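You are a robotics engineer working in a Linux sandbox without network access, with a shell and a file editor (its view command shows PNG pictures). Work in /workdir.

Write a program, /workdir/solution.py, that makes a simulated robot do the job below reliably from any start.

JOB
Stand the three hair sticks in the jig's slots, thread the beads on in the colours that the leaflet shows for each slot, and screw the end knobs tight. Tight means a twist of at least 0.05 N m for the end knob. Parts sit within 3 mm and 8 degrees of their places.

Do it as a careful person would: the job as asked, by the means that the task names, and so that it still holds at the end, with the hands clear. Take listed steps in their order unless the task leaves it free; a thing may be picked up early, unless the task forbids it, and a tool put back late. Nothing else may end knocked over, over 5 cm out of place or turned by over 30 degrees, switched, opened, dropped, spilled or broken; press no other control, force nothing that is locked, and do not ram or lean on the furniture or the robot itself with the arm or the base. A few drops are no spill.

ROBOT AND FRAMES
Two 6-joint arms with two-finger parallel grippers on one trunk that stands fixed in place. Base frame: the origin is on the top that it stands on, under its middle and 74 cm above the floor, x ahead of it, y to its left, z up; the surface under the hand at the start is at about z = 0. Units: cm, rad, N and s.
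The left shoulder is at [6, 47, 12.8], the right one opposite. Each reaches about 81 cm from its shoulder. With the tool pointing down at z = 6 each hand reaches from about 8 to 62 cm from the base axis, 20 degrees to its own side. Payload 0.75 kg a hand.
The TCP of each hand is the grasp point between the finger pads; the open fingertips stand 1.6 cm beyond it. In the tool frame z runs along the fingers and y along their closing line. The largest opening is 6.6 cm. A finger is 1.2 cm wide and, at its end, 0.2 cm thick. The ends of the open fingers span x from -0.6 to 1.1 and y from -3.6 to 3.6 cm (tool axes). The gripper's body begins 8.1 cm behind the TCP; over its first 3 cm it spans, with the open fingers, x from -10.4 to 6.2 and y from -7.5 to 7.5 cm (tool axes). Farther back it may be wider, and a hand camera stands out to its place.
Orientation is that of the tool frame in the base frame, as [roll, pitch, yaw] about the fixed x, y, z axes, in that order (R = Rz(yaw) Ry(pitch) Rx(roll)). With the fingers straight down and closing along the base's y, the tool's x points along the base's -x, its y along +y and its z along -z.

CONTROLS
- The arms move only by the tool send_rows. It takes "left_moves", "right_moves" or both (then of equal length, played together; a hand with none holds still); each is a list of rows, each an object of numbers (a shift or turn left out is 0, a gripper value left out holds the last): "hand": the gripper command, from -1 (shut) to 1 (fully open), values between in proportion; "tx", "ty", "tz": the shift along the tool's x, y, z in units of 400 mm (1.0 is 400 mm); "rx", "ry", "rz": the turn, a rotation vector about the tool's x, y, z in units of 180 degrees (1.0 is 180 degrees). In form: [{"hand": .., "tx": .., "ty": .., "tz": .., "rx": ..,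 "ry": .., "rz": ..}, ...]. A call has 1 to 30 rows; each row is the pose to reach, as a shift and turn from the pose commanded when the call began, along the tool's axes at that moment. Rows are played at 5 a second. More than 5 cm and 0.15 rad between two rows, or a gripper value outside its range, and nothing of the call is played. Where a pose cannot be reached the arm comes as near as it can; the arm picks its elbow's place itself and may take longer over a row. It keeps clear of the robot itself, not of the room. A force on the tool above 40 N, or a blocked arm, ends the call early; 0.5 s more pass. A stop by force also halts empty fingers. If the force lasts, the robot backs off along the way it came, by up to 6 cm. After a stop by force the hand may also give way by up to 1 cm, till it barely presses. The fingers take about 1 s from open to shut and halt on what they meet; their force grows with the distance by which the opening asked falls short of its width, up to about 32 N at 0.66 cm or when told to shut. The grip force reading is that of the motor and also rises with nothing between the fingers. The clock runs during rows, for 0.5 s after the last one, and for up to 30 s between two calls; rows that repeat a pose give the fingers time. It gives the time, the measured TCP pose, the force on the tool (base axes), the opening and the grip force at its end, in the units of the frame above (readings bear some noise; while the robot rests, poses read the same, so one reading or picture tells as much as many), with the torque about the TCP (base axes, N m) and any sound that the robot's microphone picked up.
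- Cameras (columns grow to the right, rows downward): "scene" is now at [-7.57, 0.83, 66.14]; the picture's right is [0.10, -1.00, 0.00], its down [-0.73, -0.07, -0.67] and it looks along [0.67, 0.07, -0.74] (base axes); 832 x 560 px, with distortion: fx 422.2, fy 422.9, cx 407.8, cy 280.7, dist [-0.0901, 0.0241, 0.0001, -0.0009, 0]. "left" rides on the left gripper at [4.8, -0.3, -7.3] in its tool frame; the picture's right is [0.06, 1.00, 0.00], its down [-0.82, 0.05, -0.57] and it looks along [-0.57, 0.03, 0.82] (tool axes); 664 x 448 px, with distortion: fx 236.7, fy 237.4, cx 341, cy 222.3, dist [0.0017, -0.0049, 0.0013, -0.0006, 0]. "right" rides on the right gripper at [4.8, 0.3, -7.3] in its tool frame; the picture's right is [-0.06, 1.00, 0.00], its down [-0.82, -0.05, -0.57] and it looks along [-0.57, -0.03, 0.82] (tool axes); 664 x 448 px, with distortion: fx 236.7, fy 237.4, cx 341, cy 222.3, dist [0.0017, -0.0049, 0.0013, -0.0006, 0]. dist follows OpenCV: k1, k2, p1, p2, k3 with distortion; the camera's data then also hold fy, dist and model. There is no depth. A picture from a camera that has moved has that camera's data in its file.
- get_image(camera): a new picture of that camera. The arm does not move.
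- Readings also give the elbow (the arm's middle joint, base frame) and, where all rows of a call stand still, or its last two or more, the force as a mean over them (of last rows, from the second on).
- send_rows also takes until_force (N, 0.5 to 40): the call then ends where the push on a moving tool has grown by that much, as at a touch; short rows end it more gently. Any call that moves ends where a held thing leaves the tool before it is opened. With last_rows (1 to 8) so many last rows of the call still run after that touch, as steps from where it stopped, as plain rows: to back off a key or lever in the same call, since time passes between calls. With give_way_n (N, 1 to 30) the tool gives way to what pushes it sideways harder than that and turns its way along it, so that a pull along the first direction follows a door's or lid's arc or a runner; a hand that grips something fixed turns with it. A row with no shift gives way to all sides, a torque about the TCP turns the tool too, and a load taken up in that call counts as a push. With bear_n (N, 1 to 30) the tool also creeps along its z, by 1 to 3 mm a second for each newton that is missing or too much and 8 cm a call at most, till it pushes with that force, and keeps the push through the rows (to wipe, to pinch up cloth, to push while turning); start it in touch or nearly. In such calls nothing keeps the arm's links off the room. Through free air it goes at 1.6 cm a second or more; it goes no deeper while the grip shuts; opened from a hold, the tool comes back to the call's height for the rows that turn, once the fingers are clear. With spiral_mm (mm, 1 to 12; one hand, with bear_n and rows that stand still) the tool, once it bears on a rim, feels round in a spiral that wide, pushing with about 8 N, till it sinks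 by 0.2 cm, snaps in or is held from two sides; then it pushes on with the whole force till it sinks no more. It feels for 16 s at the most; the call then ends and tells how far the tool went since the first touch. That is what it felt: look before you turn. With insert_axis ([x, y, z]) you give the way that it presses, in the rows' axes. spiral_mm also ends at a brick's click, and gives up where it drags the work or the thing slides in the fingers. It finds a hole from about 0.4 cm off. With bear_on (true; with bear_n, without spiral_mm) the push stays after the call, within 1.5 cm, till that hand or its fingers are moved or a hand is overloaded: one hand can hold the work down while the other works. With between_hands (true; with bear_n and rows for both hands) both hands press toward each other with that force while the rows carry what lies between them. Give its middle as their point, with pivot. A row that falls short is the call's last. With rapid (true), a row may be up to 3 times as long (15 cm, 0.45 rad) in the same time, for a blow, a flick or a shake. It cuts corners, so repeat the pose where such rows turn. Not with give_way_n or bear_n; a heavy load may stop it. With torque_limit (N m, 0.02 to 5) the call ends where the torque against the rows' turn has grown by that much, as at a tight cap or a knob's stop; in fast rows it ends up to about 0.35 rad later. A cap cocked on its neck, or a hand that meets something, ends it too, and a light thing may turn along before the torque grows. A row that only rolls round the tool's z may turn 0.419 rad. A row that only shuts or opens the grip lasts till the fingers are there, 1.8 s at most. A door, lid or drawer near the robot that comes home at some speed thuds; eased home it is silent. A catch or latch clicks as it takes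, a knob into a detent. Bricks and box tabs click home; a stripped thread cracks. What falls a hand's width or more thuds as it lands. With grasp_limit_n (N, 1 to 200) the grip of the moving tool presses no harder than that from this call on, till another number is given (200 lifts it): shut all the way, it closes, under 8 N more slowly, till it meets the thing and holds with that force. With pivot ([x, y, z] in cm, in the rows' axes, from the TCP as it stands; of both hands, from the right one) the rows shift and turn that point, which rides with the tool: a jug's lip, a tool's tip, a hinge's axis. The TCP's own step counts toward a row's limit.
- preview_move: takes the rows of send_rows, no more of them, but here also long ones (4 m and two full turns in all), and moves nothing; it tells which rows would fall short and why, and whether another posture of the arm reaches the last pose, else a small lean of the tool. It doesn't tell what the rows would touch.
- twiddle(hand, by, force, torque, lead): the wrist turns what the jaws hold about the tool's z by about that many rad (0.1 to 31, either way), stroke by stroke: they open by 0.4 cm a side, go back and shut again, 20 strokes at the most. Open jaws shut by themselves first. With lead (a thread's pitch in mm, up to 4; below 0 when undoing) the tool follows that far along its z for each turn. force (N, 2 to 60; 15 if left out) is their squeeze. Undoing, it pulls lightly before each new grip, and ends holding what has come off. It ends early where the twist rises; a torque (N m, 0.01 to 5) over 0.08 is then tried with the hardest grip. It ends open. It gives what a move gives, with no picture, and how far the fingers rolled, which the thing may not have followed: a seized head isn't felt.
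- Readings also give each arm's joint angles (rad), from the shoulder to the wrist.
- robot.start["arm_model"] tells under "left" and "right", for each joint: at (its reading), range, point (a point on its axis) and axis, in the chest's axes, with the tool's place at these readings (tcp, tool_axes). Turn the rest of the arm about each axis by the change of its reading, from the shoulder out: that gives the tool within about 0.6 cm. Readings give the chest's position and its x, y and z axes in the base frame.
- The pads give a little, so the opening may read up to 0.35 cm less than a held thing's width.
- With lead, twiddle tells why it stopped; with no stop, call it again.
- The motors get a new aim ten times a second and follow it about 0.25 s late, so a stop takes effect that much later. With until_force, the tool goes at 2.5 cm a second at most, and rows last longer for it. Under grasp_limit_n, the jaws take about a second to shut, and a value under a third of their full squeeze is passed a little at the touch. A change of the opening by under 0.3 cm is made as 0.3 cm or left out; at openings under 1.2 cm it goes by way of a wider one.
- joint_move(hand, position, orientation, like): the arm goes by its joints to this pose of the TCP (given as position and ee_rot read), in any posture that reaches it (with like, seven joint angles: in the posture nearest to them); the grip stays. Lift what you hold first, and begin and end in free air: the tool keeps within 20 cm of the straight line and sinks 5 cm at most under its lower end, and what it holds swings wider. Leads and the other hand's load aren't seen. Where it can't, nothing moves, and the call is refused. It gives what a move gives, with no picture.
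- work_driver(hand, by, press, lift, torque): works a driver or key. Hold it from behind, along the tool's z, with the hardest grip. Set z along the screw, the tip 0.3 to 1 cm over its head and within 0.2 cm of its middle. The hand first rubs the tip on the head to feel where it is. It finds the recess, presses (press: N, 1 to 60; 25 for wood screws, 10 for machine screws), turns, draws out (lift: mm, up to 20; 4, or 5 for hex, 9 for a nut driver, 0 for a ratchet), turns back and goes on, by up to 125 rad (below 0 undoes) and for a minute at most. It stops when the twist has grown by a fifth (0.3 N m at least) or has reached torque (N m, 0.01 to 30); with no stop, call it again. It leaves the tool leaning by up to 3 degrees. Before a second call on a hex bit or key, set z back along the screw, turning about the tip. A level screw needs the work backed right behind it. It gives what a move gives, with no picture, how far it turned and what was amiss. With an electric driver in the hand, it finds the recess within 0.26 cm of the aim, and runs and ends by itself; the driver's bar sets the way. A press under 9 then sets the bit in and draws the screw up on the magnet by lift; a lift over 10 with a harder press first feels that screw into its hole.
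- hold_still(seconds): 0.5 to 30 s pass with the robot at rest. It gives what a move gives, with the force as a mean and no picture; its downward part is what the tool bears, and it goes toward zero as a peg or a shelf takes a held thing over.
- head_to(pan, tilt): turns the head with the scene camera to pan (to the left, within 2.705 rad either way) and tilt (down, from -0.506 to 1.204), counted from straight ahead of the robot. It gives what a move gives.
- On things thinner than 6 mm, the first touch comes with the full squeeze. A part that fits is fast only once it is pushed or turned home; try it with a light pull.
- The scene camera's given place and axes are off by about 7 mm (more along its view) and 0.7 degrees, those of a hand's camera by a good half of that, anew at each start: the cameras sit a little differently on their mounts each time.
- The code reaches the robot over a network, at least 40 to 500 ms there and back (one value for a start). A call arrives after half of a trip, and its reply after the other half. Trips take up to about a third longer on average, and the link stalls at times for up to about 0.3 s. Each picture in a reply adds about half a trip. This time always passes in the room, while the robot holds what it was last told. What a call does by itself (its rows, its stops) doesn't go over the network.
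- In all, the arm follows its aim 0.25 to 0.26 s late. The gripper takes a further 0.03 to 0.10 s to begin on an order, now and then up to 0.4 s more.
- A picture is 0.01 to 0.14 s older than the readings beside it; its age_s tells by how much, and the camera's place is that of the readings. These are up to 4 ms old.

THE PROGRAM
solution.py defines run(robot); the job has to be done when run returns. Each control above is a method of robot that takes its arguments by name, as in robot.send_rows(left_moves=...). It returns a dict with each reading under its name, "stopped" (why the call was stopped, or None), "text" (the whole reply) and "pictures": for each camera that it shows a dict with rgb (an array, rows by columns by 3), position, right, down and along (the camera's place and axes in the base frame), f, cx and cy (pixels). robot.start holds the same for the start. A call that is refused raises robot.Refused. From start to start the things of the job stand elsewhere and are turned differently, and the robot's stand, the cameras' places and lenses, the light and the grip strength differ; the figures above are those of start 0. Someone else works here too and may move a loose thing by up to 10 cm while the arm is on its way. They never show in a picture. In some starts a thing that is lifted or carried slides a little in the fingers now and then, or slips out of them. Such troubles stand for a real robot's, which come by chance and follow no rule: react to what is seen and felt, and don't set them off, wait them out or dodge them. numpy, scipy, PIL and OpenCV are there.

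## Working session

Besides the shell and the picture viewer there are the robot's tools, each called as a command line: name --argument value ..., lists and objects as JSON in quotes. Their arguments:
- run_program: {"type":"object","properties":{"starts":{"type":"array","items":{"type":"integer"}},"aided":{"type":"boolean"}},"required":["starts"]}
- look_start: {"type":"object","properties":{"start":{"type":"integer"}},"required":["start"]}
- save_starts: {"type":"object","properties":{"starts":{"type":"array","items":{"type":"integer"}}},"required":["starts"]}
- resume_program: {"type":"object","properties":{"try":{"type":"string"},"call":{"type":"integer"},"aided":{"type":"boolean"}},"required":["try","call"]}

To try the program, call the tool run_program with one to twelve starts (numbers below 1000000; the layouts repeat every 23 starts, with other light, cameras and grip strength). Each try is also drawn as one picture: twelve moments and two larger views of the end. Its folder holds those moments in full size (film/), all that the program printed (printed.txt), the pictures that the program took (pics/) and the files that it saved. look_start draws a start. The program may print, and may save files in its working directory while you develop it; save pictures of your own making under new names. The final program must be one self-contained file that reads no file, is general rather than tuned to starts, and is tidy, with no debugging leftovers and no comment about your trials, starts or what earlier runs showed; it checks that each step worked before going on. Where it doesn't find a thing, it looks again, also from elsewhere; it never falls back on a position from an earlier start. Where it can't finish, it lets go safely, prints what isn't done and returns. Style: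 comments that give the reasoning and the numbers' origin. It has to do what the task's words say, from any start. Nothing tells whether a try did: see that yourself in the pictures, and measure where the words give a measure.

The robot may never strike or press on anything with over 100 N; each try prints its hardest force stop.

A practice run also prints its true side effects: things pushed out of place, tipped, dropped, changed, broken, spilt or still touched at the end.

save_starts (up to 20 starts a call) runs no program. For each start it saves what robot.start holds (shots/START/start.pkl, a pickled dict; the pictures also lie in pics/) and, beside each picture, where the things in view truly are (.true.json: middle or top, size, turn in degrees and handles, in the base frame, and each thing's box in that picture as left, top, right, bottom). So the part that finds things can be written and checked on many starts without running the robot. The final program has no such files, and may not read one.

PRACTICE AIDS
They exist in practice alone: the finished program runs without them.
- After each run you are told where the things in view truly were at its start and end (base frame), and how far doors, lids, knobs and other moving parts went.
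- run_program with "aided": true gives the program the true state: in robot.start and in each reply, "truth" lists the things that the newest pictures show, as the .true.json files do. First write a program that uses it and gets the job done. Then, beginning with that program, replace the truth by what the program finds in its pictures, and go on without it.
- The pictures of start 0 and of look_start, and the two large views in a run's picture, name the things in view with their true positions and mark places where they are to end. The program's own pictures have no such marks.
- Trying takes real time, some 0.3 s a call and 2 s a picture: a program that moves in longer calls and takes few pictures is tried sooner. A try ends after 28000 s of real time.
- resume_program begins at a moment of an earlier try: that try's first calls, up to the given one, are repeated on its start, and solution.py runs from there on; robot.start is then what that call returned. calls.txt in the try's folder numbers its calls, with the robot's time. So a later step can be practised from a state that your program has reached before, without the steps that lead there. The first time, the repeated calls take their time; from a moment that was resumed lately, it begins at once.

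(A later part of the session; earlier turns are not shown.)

```bash
cd /workdir; cat src/s6_room.py src/s7_job.py src/s7b_leaflet.py
```

```text
# ---------------------------------------------------------------- keeping clear of things

def box_points(frame, half, gap=0.8):
    """Points on the top and the sides of a box that stands on the table (half depth, half length, top)."""
    axes = [np.linspace(low, high, int((high - low) / gap) + 2) for low, high in zip(np.multiply(half, [-1, -1, 0]), half)]
    grid = np.stack(np.meshgrid(*axes), -1).reshape(-1, 3)
    return apply(frame, grid[(np.abs(grid) > np.subtract(half, 1e-6)).any(1)])


def post_points(x, y, radius, top):
    count = max(6, int(8 * radius))
    return np.vstack([ring(radius, z, count) for z in np.linspace(top, 0.3, int(top / 0.7) + 2)]) + [x, y, 0]


def hand_boxes(opening, load):
    """The hand and the points of its load as boxes (x0, x1, y0, y1, z0, z1); its body is padded by 0.6 cm."""
    body = np.array([(-3.3, 3.3, -7.5, 7.5, -11.3, -8.1),       # the fingers' rail
                     (3.0, 6.4, -1.4, 1.4, -9.2, -6.6),         # the camera
                     (-10.6, -3.0, -2.3, 2.3, -14.5, -8.8),     # the box opposite
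                     (-3.0, 3.0, -3.0, 3.0, -23.0, -11.3)]) + np.tile([-0.6, 0.6], 3)
    boxes = list(body) + [np.repeat(point, 2) + np.tile([-0.9, 0.9], 3) for point in load]
    for front, back in zip((1.6, 0.8, 0, -1.2, -2.6, -4), (0.8, 0, -1.2, -2.6, -4, -8.1)):
        rise = FINGERTIP - back
        x = max(-0.2 - 0.37 * rise, -3.2), 3.1 if back < -4 else 0.8 + 0.2 * rise
        outer = opening / 2 + min(0.2 + 0.43 * rise, 2.7)
        boxes += [(*x, opening / 2, outer, back, front), (*x, -outer, -opening / 2, back, front)]
    return np.array(boxes)


def segment_distance(points, a, b):
    share = np.clip((points - a) @ (b - a) / ((b - a) @ (b - a)), 0, 1)
    return norm(points - a - share[:, None] * (b - a))


class Room:
    """What stands on the table, as named point clouds, and ways round it."""

    def __init__(self, arms):
        self.things, self.ledges = {}, {}
        # Each arm's foot plate and turret, and the head's post; only the hands can meet these.
        self.robot = np.vstack([post_points(*arm.shoulder[:2], radius, top) for arm in arms
                                for radius, top in ((11, 1.5), (7.6, 17))] + [post_points(0, 0, 5.5, 30)])

    def add_ledge(self, name, frame, half):
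        """A box on whose top a fallen part can come to rest."""
        self.things[name], self.ledges[name] = box_points(frame, half), (frame, half)

    def ground(self, point):
        return max([half[2] for frame, half in self.ledges.values()
                    if np.all(np.abs(apply(inverse(frame), point))[:2] < half[:2])], default=0.0)

    def under(self, part):
        """A part and the ledges that are no higher than its own, which the fingers may come down to."""
        return [part] + [name for name, (_, half) in self.ledges.items() if half[2] <= part.ground]

    def fixtures(self, *without):
        return [cloud for name, cloud in self.things.items() if not isinstance(name, Part) and name not in without]

    def floor_gap(self, points):
        """How far the points are, seen from above, from anything that stands on the table."""
        feet = np.vstack([self.robot, *self.things.values()])
        return norm(feet[feet[:, 2] < 6, None, :2] - np.reshape(points, (-1, 3))[:, :2]).min()

    def clearance(self, arm, path, opening, load=(), without=()):
        """The least gap along the path, up to 5 cm. The fingertips may come down to the table."""
        things = np.vstack([cloud for name, cloud in self.things.items() if name not in without] + [[(0, 0, 999)]])
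        points, tall = np.vstack([things, self.robot]), things[things[:, 2] > 4]
        boxes, least = hand_boxes(opening, load), 5.0
        middles, halves = (boxes[:, 1::2] + boxes[:, ::2]) / 2, (boxes[:, 1::2] - boxes[:, ::2]) / 2
        for q in path:
            _, joints, tool = arm.chain(q + arm.zero)
            tool, (elbow, wrist) = moved(tool, arm.shift), joints[[2, 4]] + arm.shift
            local = apply(inverse(tool), points)
            local = local[(np.abs(local[:, 0] + 2) < 14) & (np.abs(local[:, 1]) < 13) & (local[:, 2] < 17)]
            if len(local):
                least = min(least, norm(np.maximum(np.abs(local[:, None] - middles) - halves, 0)).min())
            lowest = apply(tool, middles)[:, 2] - halves @ np.abs(tool[2, :3])
            least = min(least, lowest[:4].min(), lowest[-6:].min(),
                        segment_distance(tall, elbow, wrist).min() - 4,
                        segment_distance(tall, wrist + 12 * unit(elbow - wrist), wrist).min() - 6,
                        segment_distance(tall, arm.shoulder, elbow).min() - 4.5)
        return least

    @staticmethod
    def lift(arm, q, height):
        """The way up from q to a height, drawing in towards the shoulder where the reach ends."""
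        path, tool = [q], arm.tool(q)
        while tool[2, 3] < height - 0.01:
            inwards = unit((arm.shoulder - tool[:3, 3]) * [1, 1, 0])
            for pull in (0, 0.5, 1, 2, -1):
                step = moved(tool, min(1.5, height - tool[2, 3]) * (UP + pull * inwards))
                q = arm.solve(step, path[-1])
                if q is not None:
                    break
            else:
                break
            path.append(q)
            tool = step
        return path

    def route(self, arm, goal, opening, load=(), without=(), margin=1.5):
        """Up, across and down to the readings goal, no higher than needed. None if there is no way."""
        def gap(path):
            return self.clearance(arm, path, opening, load, without)

        best, start_gap, goal_gap = (0.15, None), gap([arm.q]), gap([goal])
        for height in (0, 9, 14, 20, 24, 28, 33):
            up, down = self.lift(arm, arm.q, height), self.lift(arm, goal, height)[::-1]
            count = int(np.abs((down[0] - up[-1]) * [50, 50, 35, 15, 15, 8]).max() / 1.5) + 2
            across = np.linspace(up[-1], down[0], count)
            if min(arm.tool(q)[2, 3] for q in across[::3]) < min(5, arm.tool()[2, 3], arm.tool(goal)[2, 3]) - 0.5:
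                continue
            spare = min(gap(up) / min(margin, max(start_gap - 0.2, 0.05)), gap(down) / min(margin, max(goal_gap - 0.2, 0.05)),
                        gap(across) / margin)
            if spare > best[0]:
                best = spare, up + list(across) + down
            if spare >= 1:
                break
        return best[1] if best[0] > 0.4 else None


# ---------------------------------------------------------------- the robot at the table

CLEAR_ROW = 95          # the middle row of the part of a hand's picture that the fingers leave free
# Views of the jig from which an arm learns its joint zeros: x and y by the jig, distance, yaw, lean.
JIG_VIEWS = {"left": [(0, 0, 31, 0, 0), (0, 6, 27, -0.9, 0), (-1, 15, 28, 0, 0), (-1, 2, 25, -0.3, 0.35),
                      (0, -13, 27, 0, 0), (0, -3, 25, 0.8, 0), (-1, 0, 20, 0, 0)],
             "right": [(0, 0, 36, 1.1, 0.3), (0, 0, 32, 0.3, 0.3), (0, -2, 30, 1.7, 0.3), (0, 0, 42, 0.7, 0),
                       (0, -3, 26, 1.1, 0.5), (0, 0, 34, -0.2, 0.4)]}


# Tilts of the hand for taking something off the table, by size: a far thing needs the hand to lean
# outwards, a near one inwards. Beyond these the camera or the box opposite it comes down on the table.
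TILTS = (0, 0.15, -0.15, 0.3, -0.3, 0.45, -0.45, 0.58, -0.58)


def note(*words):
    print(*words)


def back(tool, distance):
    return tool @ pose(position=(0, 0, -distance))


def fingertip_grasp(middle, height, yaw, tilt):
    """The tool pose with a thing's middle between the fingertips, and these 0.2 off the ground, height below."""
    x = 0.3 + 0.25 * tilt
    corner = max((0.79 - x) * np.sin(tilt), (-0.19 - x) * np.sin(tilt))
    depth = (height - 0.2 + 0.1 * abs(tilt) - corner) / np.cos(tilt)
    return pointing_down(middle, yaw, tilt) @ pose(position=(-x, 0, depth - FINGERTIP))


class Bench:
    """Looking, moving about, and learning where the large things are."""

    def __init__(self, robot):
        self.robot = robot
        self.left, self.right = self.arms = Arm(robot, "left"), Arm(robot, "right")
        self.room = Room(self.arms)
        self.gains = {"scene": 1, "left": 1, "right": 1}
        self.jig = self.leaflet = None
        self.calibrated, self.parked = set(), set()
        self.load = ()                      # points of what is carried, in the tool frame

    def look(self, arm=None):
        """A picture from a hand's camera, or from the head's."""
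        name = arm.side if arm else "scene"
        view = View(self.robot.get_image(camera=name)["pictures"][name])
        view.image *= self.gains[name]
        if arm:
            view.q, view.camera = arm.q, arm.tool() @ arm.mount
            mask_fingers(view, arm.mount, arm.width)
        return view

    def travel(self, arm, goal, opening=None, without=(), margin=1.5):
        """Goes to a tool pose by a way that is clear of everything known; the other arm waits aside."""
        for other in self.arms:
            if other is not arm:
                self.park(other)
        self.parked.discard(arm)
        self.drive(arm, goal, opening, without, margin)

    def drive(self, arm, goal, opening=None, without=(), margin=1.5):
        q = arm.solve(goal)
        if not arm.in_step and self.room.clearance(arm, [arm.q], arm.width, self.load, without) > 2:
            arm.get_in_step()
        path = None if q is None else self.room.route(
            arm, q, max(arm.width, opening or 0), self.load, without, margin)
        if path is None:
            raise Trouble(f"no clear way for the {arm.side} hand to {goal[:3, 3].round(1)}")
        arm.follow(path, opening=opening)

    def park(self, arm):
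        """High beside its shoulder an arm hides nothing from the head."""
        if arm not in self.parked:
            self.drive(arm, pointing_down(arm.shoulder * [1, 1, 0] + ((14, 4, 30) if arm is self.left else (18, 12, 28))))
            self.parked.add(arm)

    def vantage(self, arm, target, distance, yaw=0.0, lean=0.0, margin=3.0):
        """A tool pose that shows target above the fingers, leaning over to it if it is far."""
        eye = arm.mount[:3, 3]
        sight = eye + distance * arm.mount[:3, :3] @ unit([0, (CLEAR_ROW - 224) / 237, 1])
        axis = unit(np.cross(np.subtract(target, arm.shoulder), UP))
        for angle in np.r_[np.arange(lean, 0.9, 0.07), np.arange(lean, -0.6, -0.07)]:
            rotation = turn(axis * angle) @ pointing_down((0, 0, 0), yaw)[:3, :3]
            tool = pose(rotation, target - rotation @ sight)
            q = arm.solve(tool)
            if q is not None and q[2] > LEAST_ELBOW + 0.15 and self.room.clearance(arm, [q], FULL_OPENING) > margin:
                return tool
        return None

    def look_at(self, arm, target, distance, yaw=0.0, lean=0.0, margin=3.0):
        tool = self.vantage(arm, target, distance, yaw, lean, margin)
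        if tool is None:
            return None
        self.travel(arm, tool, FULL_OPENING, margin=margin)
        return self.look(arm)

    def overview(self, pan=0.33, tilt=0.95):
        for arm in self.arms:
            self.park(arm)
        self.robot.head_to(pan=pan, tilt=tilt)
        return self.look()

    def searches(self):
        """Ever wider looks: by the head, then by the left hand from above, from three sides in turn."""
        for yaw in (0, -1.6, 1.6):
            for pan, tilt in ((0.33, 0.95), (0.8, 1.15), (-0.4, 1.15)):
                yield self.overview(pan, tilt)
            for x, y in ((3, 0), (8, 20), (6, -20), (-12, -8), (-12, 14), (-12, -28), (0, 32), (-22, -5)):
                yield self.look_at(self.left, apply(self.jig, (x, y, 0)), 26, yaw)

    def free_spots(self, arm, room):
        """Spots with so much room round them and well in the left hand's reach, the nearest first.

        Brass shows better on the mat, which begins 16 cm before the jig, than on the bare wood."""
        spots = apply(self.jig, [(x, y, 0) for x in range(-22, 10, 2) for y in range(-24, 22, 2)])
        for spot in sorted(spots, key=lambda spot: norm(spot - arm.tool()[:3, 3]) + 10 * (spot[0] < self.jig[0, 3] - 15)):
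            if 32 < norm((spot - self.left.shoulder)[:2]) < 51 and spot[0] > 14 and self.room.floor_gap(spot) > room:
                yield spot[:2]

    def face_jig(self):
        """Turns the head to the jig. Returns where its camera then is."""
        self.robot.head_to(pan=heading(self.jig[:3, 3]) - 0.15, tilt=0.95)
        return self.look().camera[:3, 3]

    def prepare(self):
        """Clears the head's view and finds the jig and the leaflets in it. Returns that view."""
        for arm in self.arms:
            found = fit_mount(arm, View(self.robot.start["pictures"][arm.side]))
            arm.get_in_step()
            arm.follow(self.room.lift(arm, arm.q, 28))
            self.park(arm)
            if not found:                   # from here the fingers have another background
                fit_mount(arm, View(self.robot.get_image(camera=arm.side)["pictures"][arm.side]))
        for pan, tilt in ((0.33, 0.95), (0.1, 0.9), (0.55, 0.9), (-0.3, 0.95)):
            view = self.overview(pan, tilt)
            score, jig = find_jig(view, (12, 58, -25, 45), np.radians(range(-60, 61, 3)))
            fit = Fit(jig_edges, [(view, view.camera)], jig, [0.3, 0.3, 0, 0, 0, 0.03], (4, 2, 1.5))
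            if score > 0.4 and fit.support > 0.6:
                break
        else:
            raise Trouble("the jig was not found")
        self.set_jig(fit.frame)
        self.gains["scene"] = white_balance(view, self.jig)
        view.image *= self.gains["scene"]
        # Each kit's leaflet stands behind it; the next kit is to the right, and nothing of it is 10 cm high.
        self.leaflet, other = (find_leaflet(view, self.jig @ flat(16, y, 0)).frame for y in (0, -55))
        card = on_sheet(*np.meshgrid(np.linspace(-0.5, 0.5, 28) * SHEET[0], np.linspace(0, 1, 20) * SHEET[1])).reshape(-1, 3)
        self.room.things.update({"leaflet": apply(self.leaflet, card), "other leaflet": apply(other, card),
                                 "other kit": box_points(other @ flat(-19, -2, 0), (17, 19, 10), 2)})
        return view

    def set_jig(self, frame):
        self.jig = flat(*frame[:2, 3], heading(frame[:, 0]))
        self.room.add_ledge("plate", self.jig, PLATE)
        self.room.add_ledge("block", self.jig, BLOCK)

    def calibrate(self, arm):
        """Views the jig from several postures. Returns the views, which also show the table round it."""
        calibration, views = Calibration(arm, self.jig), []
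        for x, y, distance, yaw, lean in JIG_VIEWS[arm.side]:
            view = self.look_at(arm, apply(self.jig, (x, y, 2)), distance, yaw, lean,
                                3.0 if calibration.sightings else 4.9)
            if view:
                views.append(view)
                calibration.add(view)
        note("calibrated", len(views), len(calibration.sightings), np.degrees(arm.zero), calibration.values[6:9], calibration.errors(calibration.values)[15:].std())
        if len(calibration.sightings) < 3:
            raise Trouble(f"the {arm.side} camera did not find the jig")
        self.gains[arm.side] = 1
        for view in views:
            view.camera = arm.tool(view.q) @ arm.mount
        self.gains[arm.side] = np.median([white_balance(view, self.jig) for view in views], 0)
        for view in views:
            view.image *= self.gains[arm.side]
        self.calibrated.add(arm)
        return views

    def drift(self, view):
        """The small correction that takes the left arm's idea of the base frame to the jig's."""
        tcp = pose(position=(view.camera @ inverse(self.left.mount))[:3, 3])
        fit = Fit(jig_edges, [(view, view.camera)], self.jig, [0.2] * 3 + [0.005] * 3, (6, 3, 1.5, 1.5), pivot=tcp)
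        note("drift", fit.support, fit.count, six_of(inverse(tcp) @ self.jig @ inverse(fit.frame) @ tcp) * [10, 10, 10, 57, 57, 57])
        if fit.support < 0.6 or fit.count < 60:
            raise Trouble("the jig is not where it was")
        return self.jig @ inverse(fit.frame)


# ---------------------------------------------------------------- reading the leaflet

LAYERS = 4
# The printed colours as log(red / green) and log(blue / green) against the paper.
INKS = {"white": (0.04, -0.07), "pink": (0.86, 0.29), "yellow": (0.27, -0.97), "green": (-0.53, -0.43), "blue": (-0.27, 0.52)}


def read_drawing(view, leaflet):
    """The beads of slots 1 to 3, from the bottom up, in the drawing of the finished sticks; or None.

    The drawing is in the leaflet's lowest row, with slot 1 (one dot) on the left. Its sticks are
    found by what does not depend on the beads: a brass knob and collar over a black blade."""
    cell = 0.04
    across, up = np.meshgrid(np.arange(-1.5, 11.5, cell), np.arange(14, 4, -cell))
    panel = sample(view.image, view.project(apply(leaflet, on_sheet(across, up))))
    paper = blurred(cv2.morphologyEx(blurred(panel, 2), cv2.MORPH_CLOSE, np.ones((1, 31))), 6)
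    panel = blurred(panel / (paper + 1) * 200, 1.5)
    light, brass = np.clip(panel.mean(2) / 100 - 0.7, 0, 1), np.clip(np.minimum(-tones(panel)[..., 1] / 0.6, panel[..., 0] / 80), 0, 1)
    best = 0.0, None
    for pitch in np.arange(2.3, 3.0, 0.05) / cell:          # between the sticks; the other sizes go with it
        def at(image, down, aside=0.0):
            return shifted(np.float32(image), (down * pitch, aside * pitch))

        cues = [at(brass, 0), at(brass, 1), at(light, -0.23), 1 - at(brass, 1.2), 1 - at(light, 1.25), 1 - at(light, 1.55),
                *(at(light, 1.35, side) for side in (-0.17, 0.17))]
        stick = blurred(np.prod(cues, 0), 2)
        for drop in np.arange(0.04, 0.18, 0.02):
            score = np.min([at(stick, k * drop, k) for k in range(3)], 0)
            if score.max() > best[0]:
                best = score.max(), (np.unravel_index(score.argmax(), score.shape), pitch, drop)
    if best[0] < 0.1:
        return None
    (row, column), pitch, drop = best[1]
    spots = [[(column + k * pitch, row + (k * drop + 0.235 + 0.194 * above) * pitch) for above in range(LAYERS)[::-1]]
             for k in range(3)]
    hues = tones(sample(panel, spots))[..., :2]
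    gaps = norm(hues[:, :, None] - np.array(list(INKS.values())))
    note("leaflet", best[0], pitch * cell, drop, gaps.min(2).max())
    return [[list(INKS)[k] for k in beads] for beads in gaps.argmin(2)] if gaps.min(2).max() < 0.35 else None


def read_leaflet(bench):
    """Reads the drawing with the left hand's camera, from one place after another till two readings agree."""
    readings = []
    for distance, yaw, lean in ((17, 0, 0.5), (20, 0, 0.4), (18, -0.4, 0.5), (18, 0.4, 0.5), (23, 0, 0.3), (16, -0.2, 0.4)):
        view = bench.look_at(bench.left, apply(bench.leaflet, on_sheet(5, 9)), distance, yaw, lean)
        reading = view and read_drawing(view, bench.leaflet)
        if reading and reading in readings:
            return reading
        readings.append(reading)
    raise Trouble("the leaflet could not be read")
```

```bash
cd /workdir; cat src/s8_sticks.py src/s8b_fallen.py
```

```text
# ---------------------------------------------------------------- standing the sticks

SEAT = 1.2              # the height of a slot's floor


def stick_points(spot, radius=0.3, top=16.4):
    return np.vstack([post_points(*spot[:2], radius, top), post_points(*spot[:2], 0.7, 11.2)[:18]])


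def stick_line(stick):
    return apply(stick, np.linspace(0, STICK_LENGTH, 21)[:, None] * UP)


def find_collar(view, stick, reach):
    """Shifts a standing stick to the roundest brass spot near its collar. Gives a score to 0.5 too."""
    collar, cell = apply(stick, (0, 0, COLLAR)), 0.05
    box = around(collar, reach + 1.2)
    brass = brassiness(from_above(view, collar[2], box, cell)[0])
    score = blurred(brass, 0.4 / cell) - 0.7 * blurred(brass, 0.8 / cell)
    shifts = np.moveaxis(np.indices(score.shape), 0, -1) * cell + box[::2] - collar[:2]
    best = np.unravel_index((score * np.exp(-0.25 * (norm(shifts) / reach) ** 2)).argmax(), score.shape)
    return moved(stick, np.r_[shifts[best], 0]), score[best]


def find_point(views, mount, held):
    """Swings the held stick about its collar till the blade's outline lies on the edges.

    The blade is a mirror and fades into any one background, but it stays put in all the views."""
    def evidence(pixels, normals):
        return np.mean([contrast(view, pixels, 0.8 * normals) for view in views], 0)

    view, frame = views[0], inverse(mount) @ held
    points, pixels, normals = solid_edges([BLADE], spacing=1.0, held=True)(view, frame)
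    points, pixels, normals = select(points[:, 2] < 5, points, pixels, normals)
    lever, end = 1 - points[:, 2:] / COLLAR, points[:, 2] < 1.3
    along, across = (view.project(points + lever * way, frame) - pixels for way in 0.1 * held[:2, :3])
    shifts = np.array(list(itertools.product(np.arange(-0.7, 0.7, 0.02), np.arange(-0.2, 0.21, 0.02))))
    trials = pixels + 10 * (shifts[:, :1, None] * along + shifts[:, 1:, None] * across)
    # The long sides fit at any shift along the blade; the point is where they end.
    found, beyond = evidence(trials, normals), evidence(trials[:, end] + 4 * unit(along[0]), normals[end])
    score = found[:, ~end].mean(1) + (found[:, end] - beyond).mean(1)
    collar, point = apply(held, (0, 0, COLLAR)), held[:3, 3] + np.r_[shifts[score.argmax()], 0]
    note("point", shifts[score.argmax()], score.max())
    return pose(swing(held[:3, 2], collar - point) @ held[:3, :3], point)


def blade_width(view, stick):
    """The direction across the blade that the head's picture shows, and the blade's width that way.

    The blade is the one narrow stripe near its expected place that hides the mat's blue."""
    across, gap = unit(np.cross(UP, (inverse(stick) @ view.camera[:, 3])[:3])), 0.025
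    along, offsets, stripes = np.linspace(1.5, 7, 25)[:, None], np.arange(-3.2, 3.2, gap), []
    for slope in np.arange(-0.15, 0.15, 0.006):
        points = along[..., None] * UP + (offsets + slope * (along - 4.5))[..., None] * across
        blue = sample(view.image, view.project(apply(stick, points))) @ [-1, 0, 1]
        mat = 0.9 * np.percentile(blue, 80)
        hidden = np.float32(np.clip((mat - blue) / (mat + 10), 0, 1))
        stripes.append(cv2.morphologyEx(hidden, cv2.MORPH_TOPHAT, np.ones((1, int(1.25 / gap)))))
    score = ndimage.gaussian_filter1d(np.mean(stripes, 1) ** 3, 0.3 / gap, axis=1) * (np.abs(offsets) < 1.8)
    best, middle = np.unravel_index(score.argmax(), score.shape)
    return across, gap * np.median(stripes[best][:, np.abs(offsets - offsets[middle]) < 0.65].sum(1))


class Sticks:
    """Takes the sticks from their rack, by the collar, and stands them in the slots."""

    def __init__(self, bench):
        self.bench, self.arm, self.room = bench, bench.left, bench.room
        self.rack, self.mouths, self.home = None, [], None          # home: the mouth of the present stick's hole
        self.held = None                    # the pose in the tool frame of the stick being carried

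    def find(self, view):
        score, self.rack = find_rack(view, (12, 58, -5, 56))
        note("rack", score, self.rack[:2, 3], heading(self.rack[:, 0]))
        if score < 0.3:
            return False
        self.room.add_ledge("rack foot", self.rack, (8.2, 3.2, 1.0))
        self.room.add_ledge("rack", self.rack, (7.4, 1.4, RACK_TOP))
        self.mouths = list(apply(self.rack, [(x, 0, RACK_TOP) for x in (RACK_PITCH, 0, -RACK_PITCH)]))      # by slot
        for slot, mouth in enumerate(self.mouths):
            self.room.things["racked", slot] = stick_points(mouth)
        return True

    def sight(self, stick, reach):
        """The pose of a standing stick whose collar is within reach of where it is expected."""
        view = self.bench.look(self.arm)
        stick, brass = find_collar(view, stick, reach)
        fit = Fit(solid_edges(BRASS_WORK, COLLAR_RIM), [(view, view.camera)], stick, [0.1, 0.1, 0.08, 0.04, 0.04, 0],
                  (12, 5, 3, 1.5), brass_inside, stick @ pose(position=(0, 0, COLLAR)))
        note("stick", fit.support, fit.count, brass, apply(fit.frame, (0, 0, COLLAR)), fit.frame[:3, 2])
        if fit.support < 0.2 or brass < 0.15:
            raise Trouble("no stick is where it should be")
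        return fit.frame

    def hold(self, held):
        self.held = moved(held, [0, -apply(held, (0, 0, COLLAR))[1], 0])        # the fingers centre it
        self.bench.load = stick_line(self.held)

    def release(self):
        self.arm.grip(2.6)
        self.held, self.bench.load = None, ()

    def pick(self, slot):
        """Takes a slot's stick from its hole in the rack. Returns False if it is not there."""
        bench, arm = self.bench, self.arm
        row = heading(self.rack[:, 0])
        yaw = row - np.copysign(0.35, row)     # the fingers close across the row, the camera looks a little past it
        self.home = self.mouths[slot]
        stick = flat(*self.home[:2], 0, RACK_FLOOR)
        self.room.things["racked", slot] = stick_points(self.home)

        def above(height):
            level = pointing_down((0, 0, 0), yaw)[:3, :3]
            tool = pose(swing(UP, stick[:3, 2]) @ level, apply(stick, (0, 0, COLLAR)))
            return tool @ pose(position=(-0.2, 0, -0.75 - height))

        bench.travel(arm, above(9), 2.8)
        try:
            stick = self.sight(stick, 1.5)
            arm.go(above(8), speed=1)
            arm.go(above(3), speed=1.5)
            stick = self.sight(stick, 0.6)
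        except Trouble:
            del self.room.things["racked", slot]
            return False
        self.home[:2] = apply(stick, (0, 0, RACK_TOP - RACK_FLOOR))[:2]
        arm.go(above(1), speed=0.7)
        arm.reach(above(0), 0.2, 0.5)
        held = inverse(arm.tool()) @ stick
        arm.grip(0, grasp_limit_n=200)
        note("grip", arm.width, arm.squeeze)
        if not arm.holds(1.2):
            arm.grip(2.8)
            raise Trouble("the fingers missed the stick's collar")
        self.hold(held)
        del self.room.things["racked", slot]
        arm.go(moved(arm.tool(), 6.5 * UP), speed=1.5, free=False)
        return True

    def find_turn(self):
        """Rolls the stick before the head's camera; the blade's changing width tells how it is turned."""
        bench, arm = self.bench, self.arm
        eye = bench.face_jig()
        middle = eye + 30 * unit(apply(bench.jig, (-10, -6, 0)) - eye)          # with the bare mat behind it
        bench.travel(arm, back(pointing_down(middle, heading(middle - arm.shoulder), 0.9), 6))
        seen = []
        for roll in arm.command[5] + np.radians(np.arange(-82.5, 83, 15)):
            arm.roll(roll, 0.3)
            seen.append(blade_width(bench.look(), arm.tool() @ self.held))
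        across, widths = (np.array(x) for x in zip(*seen))
        yaws = np.radians(range(180))
        misfit = [np.std(np.ptp(across @ turn(yaw * UP) @ SECTION.T, axis=1) - widths) for yaw in yaws]
        note("turn", int(np.argmin(misfit)), min(misfit), widths)
        if min(misfit) > 0.1:               # the widths themselves scatter by 0.17 over half a turn
            raise Trouble("the blade was not made out")
        self.held = self.held @ flat(0, 0, yaws[np.argmin(misfit)])

    def fit_held(self, views):
        """Fits the brass work in the hand. The stick may have slid along the fingers since last seen."""
        fits = []
        for slide in (0, -0.7, 0.6, -1.4):
            start = moved(self.held, slide * UP)
            fits.append(Fit(solid_edges(BRASS_WORK, COLLAR_RIM, 3, True), [(view, self.arm.mount) for view in views],
                            start, [0.2, 0.1, 0.25, 0.06, 0.04, 0], (28, 10, 4, 2, 1.5), brass_inside,
                            start @ pose(position=(0, 0, COLLAR))))
            if fits[-1].support > 0.65:
                break
        fit = max(fits, key=lambda fit: fit.support)
        note("held", [fit.support for fit in fits], apply(fit.frame, (0, 0, COLLAR)), fit.frame[:3, 3])
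        if fit.support < 0.45:
            raise Trouble("the stick was not made out in the hand")
        return fit.frame

    def measure(self):
        """The dark blade's point shows only against a light ground, so it is carried across the jig."""
        bench, arm, views = self.bench, self.arm, []
        for x in np.linspace(-9, 4, 6):
            bench.travel(arm, pointing_down(apply(bench.jig, (x, 7, 19.5))))
            views.append(bench.look(arm))
        self.held = find_point(views, arm.mount, self.fit_held(views))

    def insert(self, slot):
        """Lowers the blade into a slot, which takes it from 0.15 cm off. Returns whether it is in.

        The soft arm lags its command when the point lands beside the slot."""
        bench, arm = self.bench, self.arm
        mouth = bench.jig @ flat(0, SLOTS[slot], 0, BLOCK[2])
        if (mouth @ inverse(self.held))[:3, 1] @ bench.jig[:3, 1] < 0:
            self.held = self.held @ flat(0, 0, np.pi)

        def at(height, aside=0.0):
            return mouth @ pose(position=(aside, 0, height)) @ inverse(self.held)

        bench.travel(arm, at(2.5))
        arm.go(at(1.5), speed=0.5)
        mouth = inverse(bench.drift(bench.look(arm))) @ mouth
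        for aside in (0, 0.12, -0.12, 0.25, -0.25):
            arm.go(at(0.9, aside), speed=0.5)
            arm.reach(at(0.3, aside), (0.05, 0.05, 0.15), 0.4)
            for height in (-0.35, -0.7):
                arm.go(at(height, aside), speed=0.5, free=False)
            note("  peck", aside, arm.miss(at(-0.7, aside)))
            if arm.miss(at(-0.7, aside))[2] > -0.5:
                for height in (-1.2, -2, -3, -3.7, -4.3):
                    arm.go(at(height, aside), speed=0.5, free=False)
                    if arm.miss(at(height, aside))[2] < -1.5:
                        break
                point = (inverse(mouth) @ arm.tool() @ self.fit_held([bench.look(arm)]))[:3, 3]
                note("  depth", arm.miss(at(height, aside)), point)
                if point[2] < -2 and norm(point[:2]) < 0.8:
                    return True
                break
        arm.go(moved(arm.tool(), (at(2.5)[2, 3] - arm.tool()[2, 3]) * UP), speed=1, free=False)
        return False

    def is_standing(self, slot):
        bench, stick = self.bench, self.bench.jig @ flat(0, SLOTS[slot], 0, SEAT)
        self.room.things["stood", slot] = stick_points(stick[:3, 3])
        bench.travel(self.arm, pointing_down(apply(stick, (0, 0, STICK_LENGTH + 3.5)), heading(stick[:, 0])), 2.6)
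        view = bench.look(self.arm)
        tip, score = find_tip(view, stick, PLAY)
        brass = find_collar(view, leant(stick, tip), 0.3)[1]
        note("standing", score, brass)
        if score < 0.2 or brass < 0.2:
            del self.room.things["stood", slot]
        return ("stood", slot) in self.room.things

    def stand(self, slot):
        """With the stick in the hand."""
        self.find_turn()
        self.measure()
        if not self.insert(slot):
            raise Trouble("the blade did not go into the slot")
        self.release()
        self.arm.go(moved(self.arm.tool(), 8.5 * UP), speed=2)


# ---------------------------------------------------------------- a stick that has fallen

def find_lying(view, tall_things, area):
    """Looks for a thin line of a stick's length with a brass collar and pin, as if it lay on the table.

    The blade is dark or glares, so it counts by differing from the ground on both its sides.
    Gives a score to 1, the collar's place and the direction from there to the blade's point."""
    top, seen = open_table(view, tall_things, 0.5, area)
    root, yellow = blurred(np.sqrt(top + 8), 0.5), np.float32(-tones(top)[..., 1])
    brass = np.float32(np.clip(np.minimum(cv2.morphologyEx(yellow, cv2.MORPH_TOPHAT, np.ones((11, 11))), yellow) / 0.35, 0, 1))
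    collar, pin = blurred(brass * seen, 1.5), blurred(cv2.dilate(brass, np.ones((3, 3))), 1)
    best = 0, None, None
    for yaw in np.radians(range(0, 180, 2)):
        along, across = turn(yaw * UP).T[:2] / CELL
        ridge = np.minimum(*(norm(root - shifted(root, side * across)) for side in (-0.7, 0.7)))
        ridge = blurred(ridge ** 2 / (ridge ** 2 + 1.5) * seen, 0.7)
        for way in (along, -along):
            line = [shifted(ridge, k * way) for k in (-4.5, -3, 8.4, 1.3, 3, 4.5, 6, 7.2)]
            beyond = (shifted(ridge, -7.5 * way) + shifted(ridge, 12 * way)) / 2
            colours = 1 + sum(shifted(pin, -k * way) - shifted(brass, (k + 0.5) * way) / 2 for k in (2, 4))
            score = collar * (np.mean(line, 0) + np.min(line[3:], 0)) / 2 * (1 - beyond) * colours / 3
            if score.max() > best[0]:
                i, j = np.unravel_index(score.argmax(), score.shape)
                best = score.max(), np.array([area[0] + i * CELL, area[2] + j * CELL, 0.5]), unit(way)
    return best


def triangulate(eyes, collars, ways):
    """The collar is where the two rays to it meet; the stick lies in both planes through it and an eye."""
    rays = unit(collars - eyes)
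    across = np.eye(3) - rays[:, :, None] * rays[:, None]
    collar = np.linalg.solve(across.sum(0), np.einsum("nij,nj->i", across, eyes))
    way = unit(np.cross(*np.cross(rays, ways)))
    way *= np.sign(way @ ways[0])
    if collar[2] < 1.2:                     # within the rays' error of the table: it lies flat
        collar, way = collars.mean(0) + 0.08 * UP, ways.mean(0)
    return pose(swing(UP, -way), collar) @ pose(position=(0, 0, -COLLAR))


def find_hole(view, mouth):
    """The rack's hole, a dark disc 1 cm wide, within 1 cm of where it is expected."""
    spots = mouth + level_shifts(1, 0.04)
    inner, outer = (np.log(sample(view.image, view.project(spots[:, None] + ring(radius, 0, 12)))[..., 0] + 10)
                    for radius in (0.4, 0.62))
    score = np.tanh(np.maximum(outer - inner, 0) / 0.6).mean(1)
    note("hole", score.max(), spots[score.argmax()] - mouth)
    return spots[score.argmax()] if score.max() > 0.5 else mouth        # a straight edge scores under a half


class Rescue:
    """Takes up a stick that has fallen and stands it in the rack again, whose round holes take it any way round."""

    def __init__(self, sticks):
        self.sticks, self.bench, self.arm, self.room = sticks, sticks.bench, sticks.arm, sticks.room

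    def locate(self):
        """Searches for the stick, then looks at it from either side, as it may lie across something."""
        bench, arm = self.bench, self.arm
        self.room.things.pop("fallen", None)
        tall = self.room.fixtures(*self.room.ledges)
        for view in filter(None, bench.searches()):
            score, collar, way = find_lying(view, tall, WORK_AREA)
            note("lying", score, collar, way)
            sightings = []
            for side in (-4, 4, 0) if score > 0.38 else ():
                outward = heading(collar - arm.shoulder)
                view = bench.look_at(arm, collar + 2 * way + side * np.cross(UP, way), 26,
                                     outward + wrap(heading(way) + np.pi / 2 - outward, np.pi) + np.pi * (side == 0))
                score, *found = find_lying(view, tall, around(collar, 17)) if view else (0,)
                note("  near", score, *found)
                if score > 0.35 and found[1] @ way > 0.7 and norm(found[0] - collar) < 8:
                    sightings.append((view.camera[:3, 3], *found))
                if len(sightings) == 2:
                    stick = triangulate(*map(np.array, zip(*sightings)))
                    self.room.things["fallen"] = stick_line(stick)
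                    return stick
        raise Lost("the fallen stick was not found")

    @staticmethod
    def grasp(stick, along, flip, tilt):
        """The height of a stick that leans on something is known to 0.8 only, so the fingers go that much deeper."""
        middle = apply(stick, (0, 0, along))
        return fingertip_grasp(middle, np.clip(middle[2], 0.7, 1.5), heading(stick[:, 2]) + flip, tilt)

    def gap(self, tools, without=()):
        path = [self.arm.solve(tool) for tool in tools]
        return -1 if any(q is None for q in path) else self.room.clearance(self.arm, path, 2.6, (), without)

    def turn_over(self, held):
        """The hole's frame, turned to where the slanting hand has the most room; None if there is none.

        Only with the collar between the fingers and the pin on its side does the camera show the hole."""
        def room_at(frame):
            high, low = (moved(frame, height * UP) @ inverse(held) for height in (6, -3))
            return self.gap([high, low, back(low, 5)])

        if held[0, 2] < -0.2 or norm(apply(held, (0, 0, COLLAR))[:2]) > 1.2:
            return None
        frame = max((pose(turn(yaw * UP), self.sticks.home) for yaw in np.radians(range(0, 360, 15))), key=room_at)
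        return frame if room_at(frame) > 1 else None

    def plan(self, stick, final):
        """A grasp that is clear. A final one slants towards the point far enough to stand the stick up."""
        if final:
            ways = [(COLLAR, np.pi, tilt) for tilt in (0.58, 0.45, 0.3)]
        else:
            ways = itertools.product((COLLAR, 11.8, 13.5, 7.5, 6), (0, np.pi), TILTS)
        for way in ways:
            tool = self.grasp(stick, *way)
            if self.gap([back(tool, distance) for distance in (0, 3, 6)], ["fallen"]) > 0.25:
                if not final or self.turn_over(inverse(tool) @ stick) is not None:
                    return way
        return None

    def take(self, stick):
        bench, arm, sticks = self.bench, self.arm, self.sticks
        way = self.plan(stick, True) or self.plan(stick, False)
        if way is None:
            raise Trouble("the fallen stick is out of reach")
        bench.travel(arm, back(self.grasp(stick, *way), 6), 2.6)
        arm.go(back(self.grasp(stick, *way), 3), speed=1.2)
        stick = sticks.sight(stick, 0.8)
        tool = self.grasp(stick, *way)
        arm.reach(back(tool, 1.1), 0.2)
        arm.reach(tool, (0.2, 0.2, 0.13), 0.4)
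        held = inverse(arm.tool()) @ stick
        arm.grip(0, grasp_limit_n=200)
        note("fallen grip", way, arm.width, arm.squeeze)
        if not arm.holds():
            arm.grip(2.6)
            arm.go(back(tool, 6), speed=1.5)
            raise Trouble("the fingers missed the fallen stick")
        del self.room.things["fallen"]
        sticks.hold(held)
        arm.follow(self.room.lift(arm, arm.q, 22), speed=2, free=False)

    def lay_down(self):
        """Lays the stick on free ground, turned so that a final grasp fits."""
        bench, arm, held = self.bench, self.arm, self.sticks.held
        tilt = np.clip(wrap(np.arctan2(-held[2, 2], held[0, 2]), np.pi), min(TILTS), max(TILTS))
        for spot, yaw in itertools.product(bench.free_spots(arm, 2.5), np.radians(range(0, 360, 30))):
            tool = pointing_down(np.r_[spot, 0], yaw, tilt)
            lowest = min(apply(tool @ held, np.vstack([BLADE, *BRASS_WORK]))[:, 2].min(),
                         apply(tool, finger_corners(0, 1)[:2])[:, 2].min())
            tool = moved(tool, (0.1 - lowest) * UP)
            if (self.room.floor_gap(stick_line(tool @ held)) > 1.8 and self.gap([tool, back(tool, 5)]) > 0.5
                    and self.plan(tool @ held, True)):
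                bench.travel(arm, moved(tool, 5 * UP))
                arm.go(moved(tool, 1.2 * UP), speed=1.2)
                arm.reach(tool, 0.2, 0.4)
                self.sticks.release()
                self.room.things["fallen"] = stick_line(tool @ held)
                arm.go(back(tool, 5), speed=1.5)
                return
        raise Trouble("there is no room to lay the stick down")

    def put_back(self, frame):
        """Turns the hand till the stick hangs upright, and lowers the point into the hole that the camera shows.

        The hole takes the point from 0.4 cm off. A miss turns the stick in the fingers, so it is sighted anew."""
        bench, arm, sticks = self.bench, self.arm, self.sticks

        def at(height):
            return moved(frame, height * UP) @ inverse(sticks.held)

        for aside in np.vstack([np.zeros(3), ring(0.4, 0, 6)]):
            bench.travel(arm, at(6))
            view = bench.look(arm)
            sticks.hold(sticks.fit_held([view]))
            frame[:3, 3] = find_hole(view, sticks.home) + aside
            arm.go(at(1.8), speed=1)
            arm.reach(at(0.7), 0.15)
            for height in (-0.5, -1, -1.6, -2.3, -3):
                arm.go(at(height), speed=0.5, free=False)
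                note("  hole", aside[:2], height, arm.tool()[:3, 3] - at(height)[:3, 3])
                if arm.tool()[2, 3] - at(height)[2, 3] > 0.3 - 0.07 * height:
                    break
            else:
                point = (inverse(frame) @ arm.tool() @ sticks.fit_held([bench.look(arm)]))[:3, 3]
                note("  point", point)
                if norm(point[:2]) < 0.7 and point[2] < -2:
                    sticks.release()
                    arm.go(back(arm.tool(), 5), speed=1.5)
                    return
            arm.go(moved(arm.tool(), (at(3)[2, 3] - arm.tool()[2, 3]) * UP), speed=1, free=False)
        raise Trouble("the stick did not go into the rack")

    def to_rack(self):
        """From the table or from the hand. An awkward grasp only serves to lay the stick down better."""
        for _ in range(3):
            if self.sticks.held is None:
                self.take(self.locate())
            frame = self.turn_over(self.sticks.held)
            try:
                if frame is not None and self.arm.holds(1.2):
                    return self.put_back(frame)
            except Trouble:
                if not self.arm.holds():
                    raise
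            self.lay_down()
        raise Trouble("the fallen stick could not be taken well")
```

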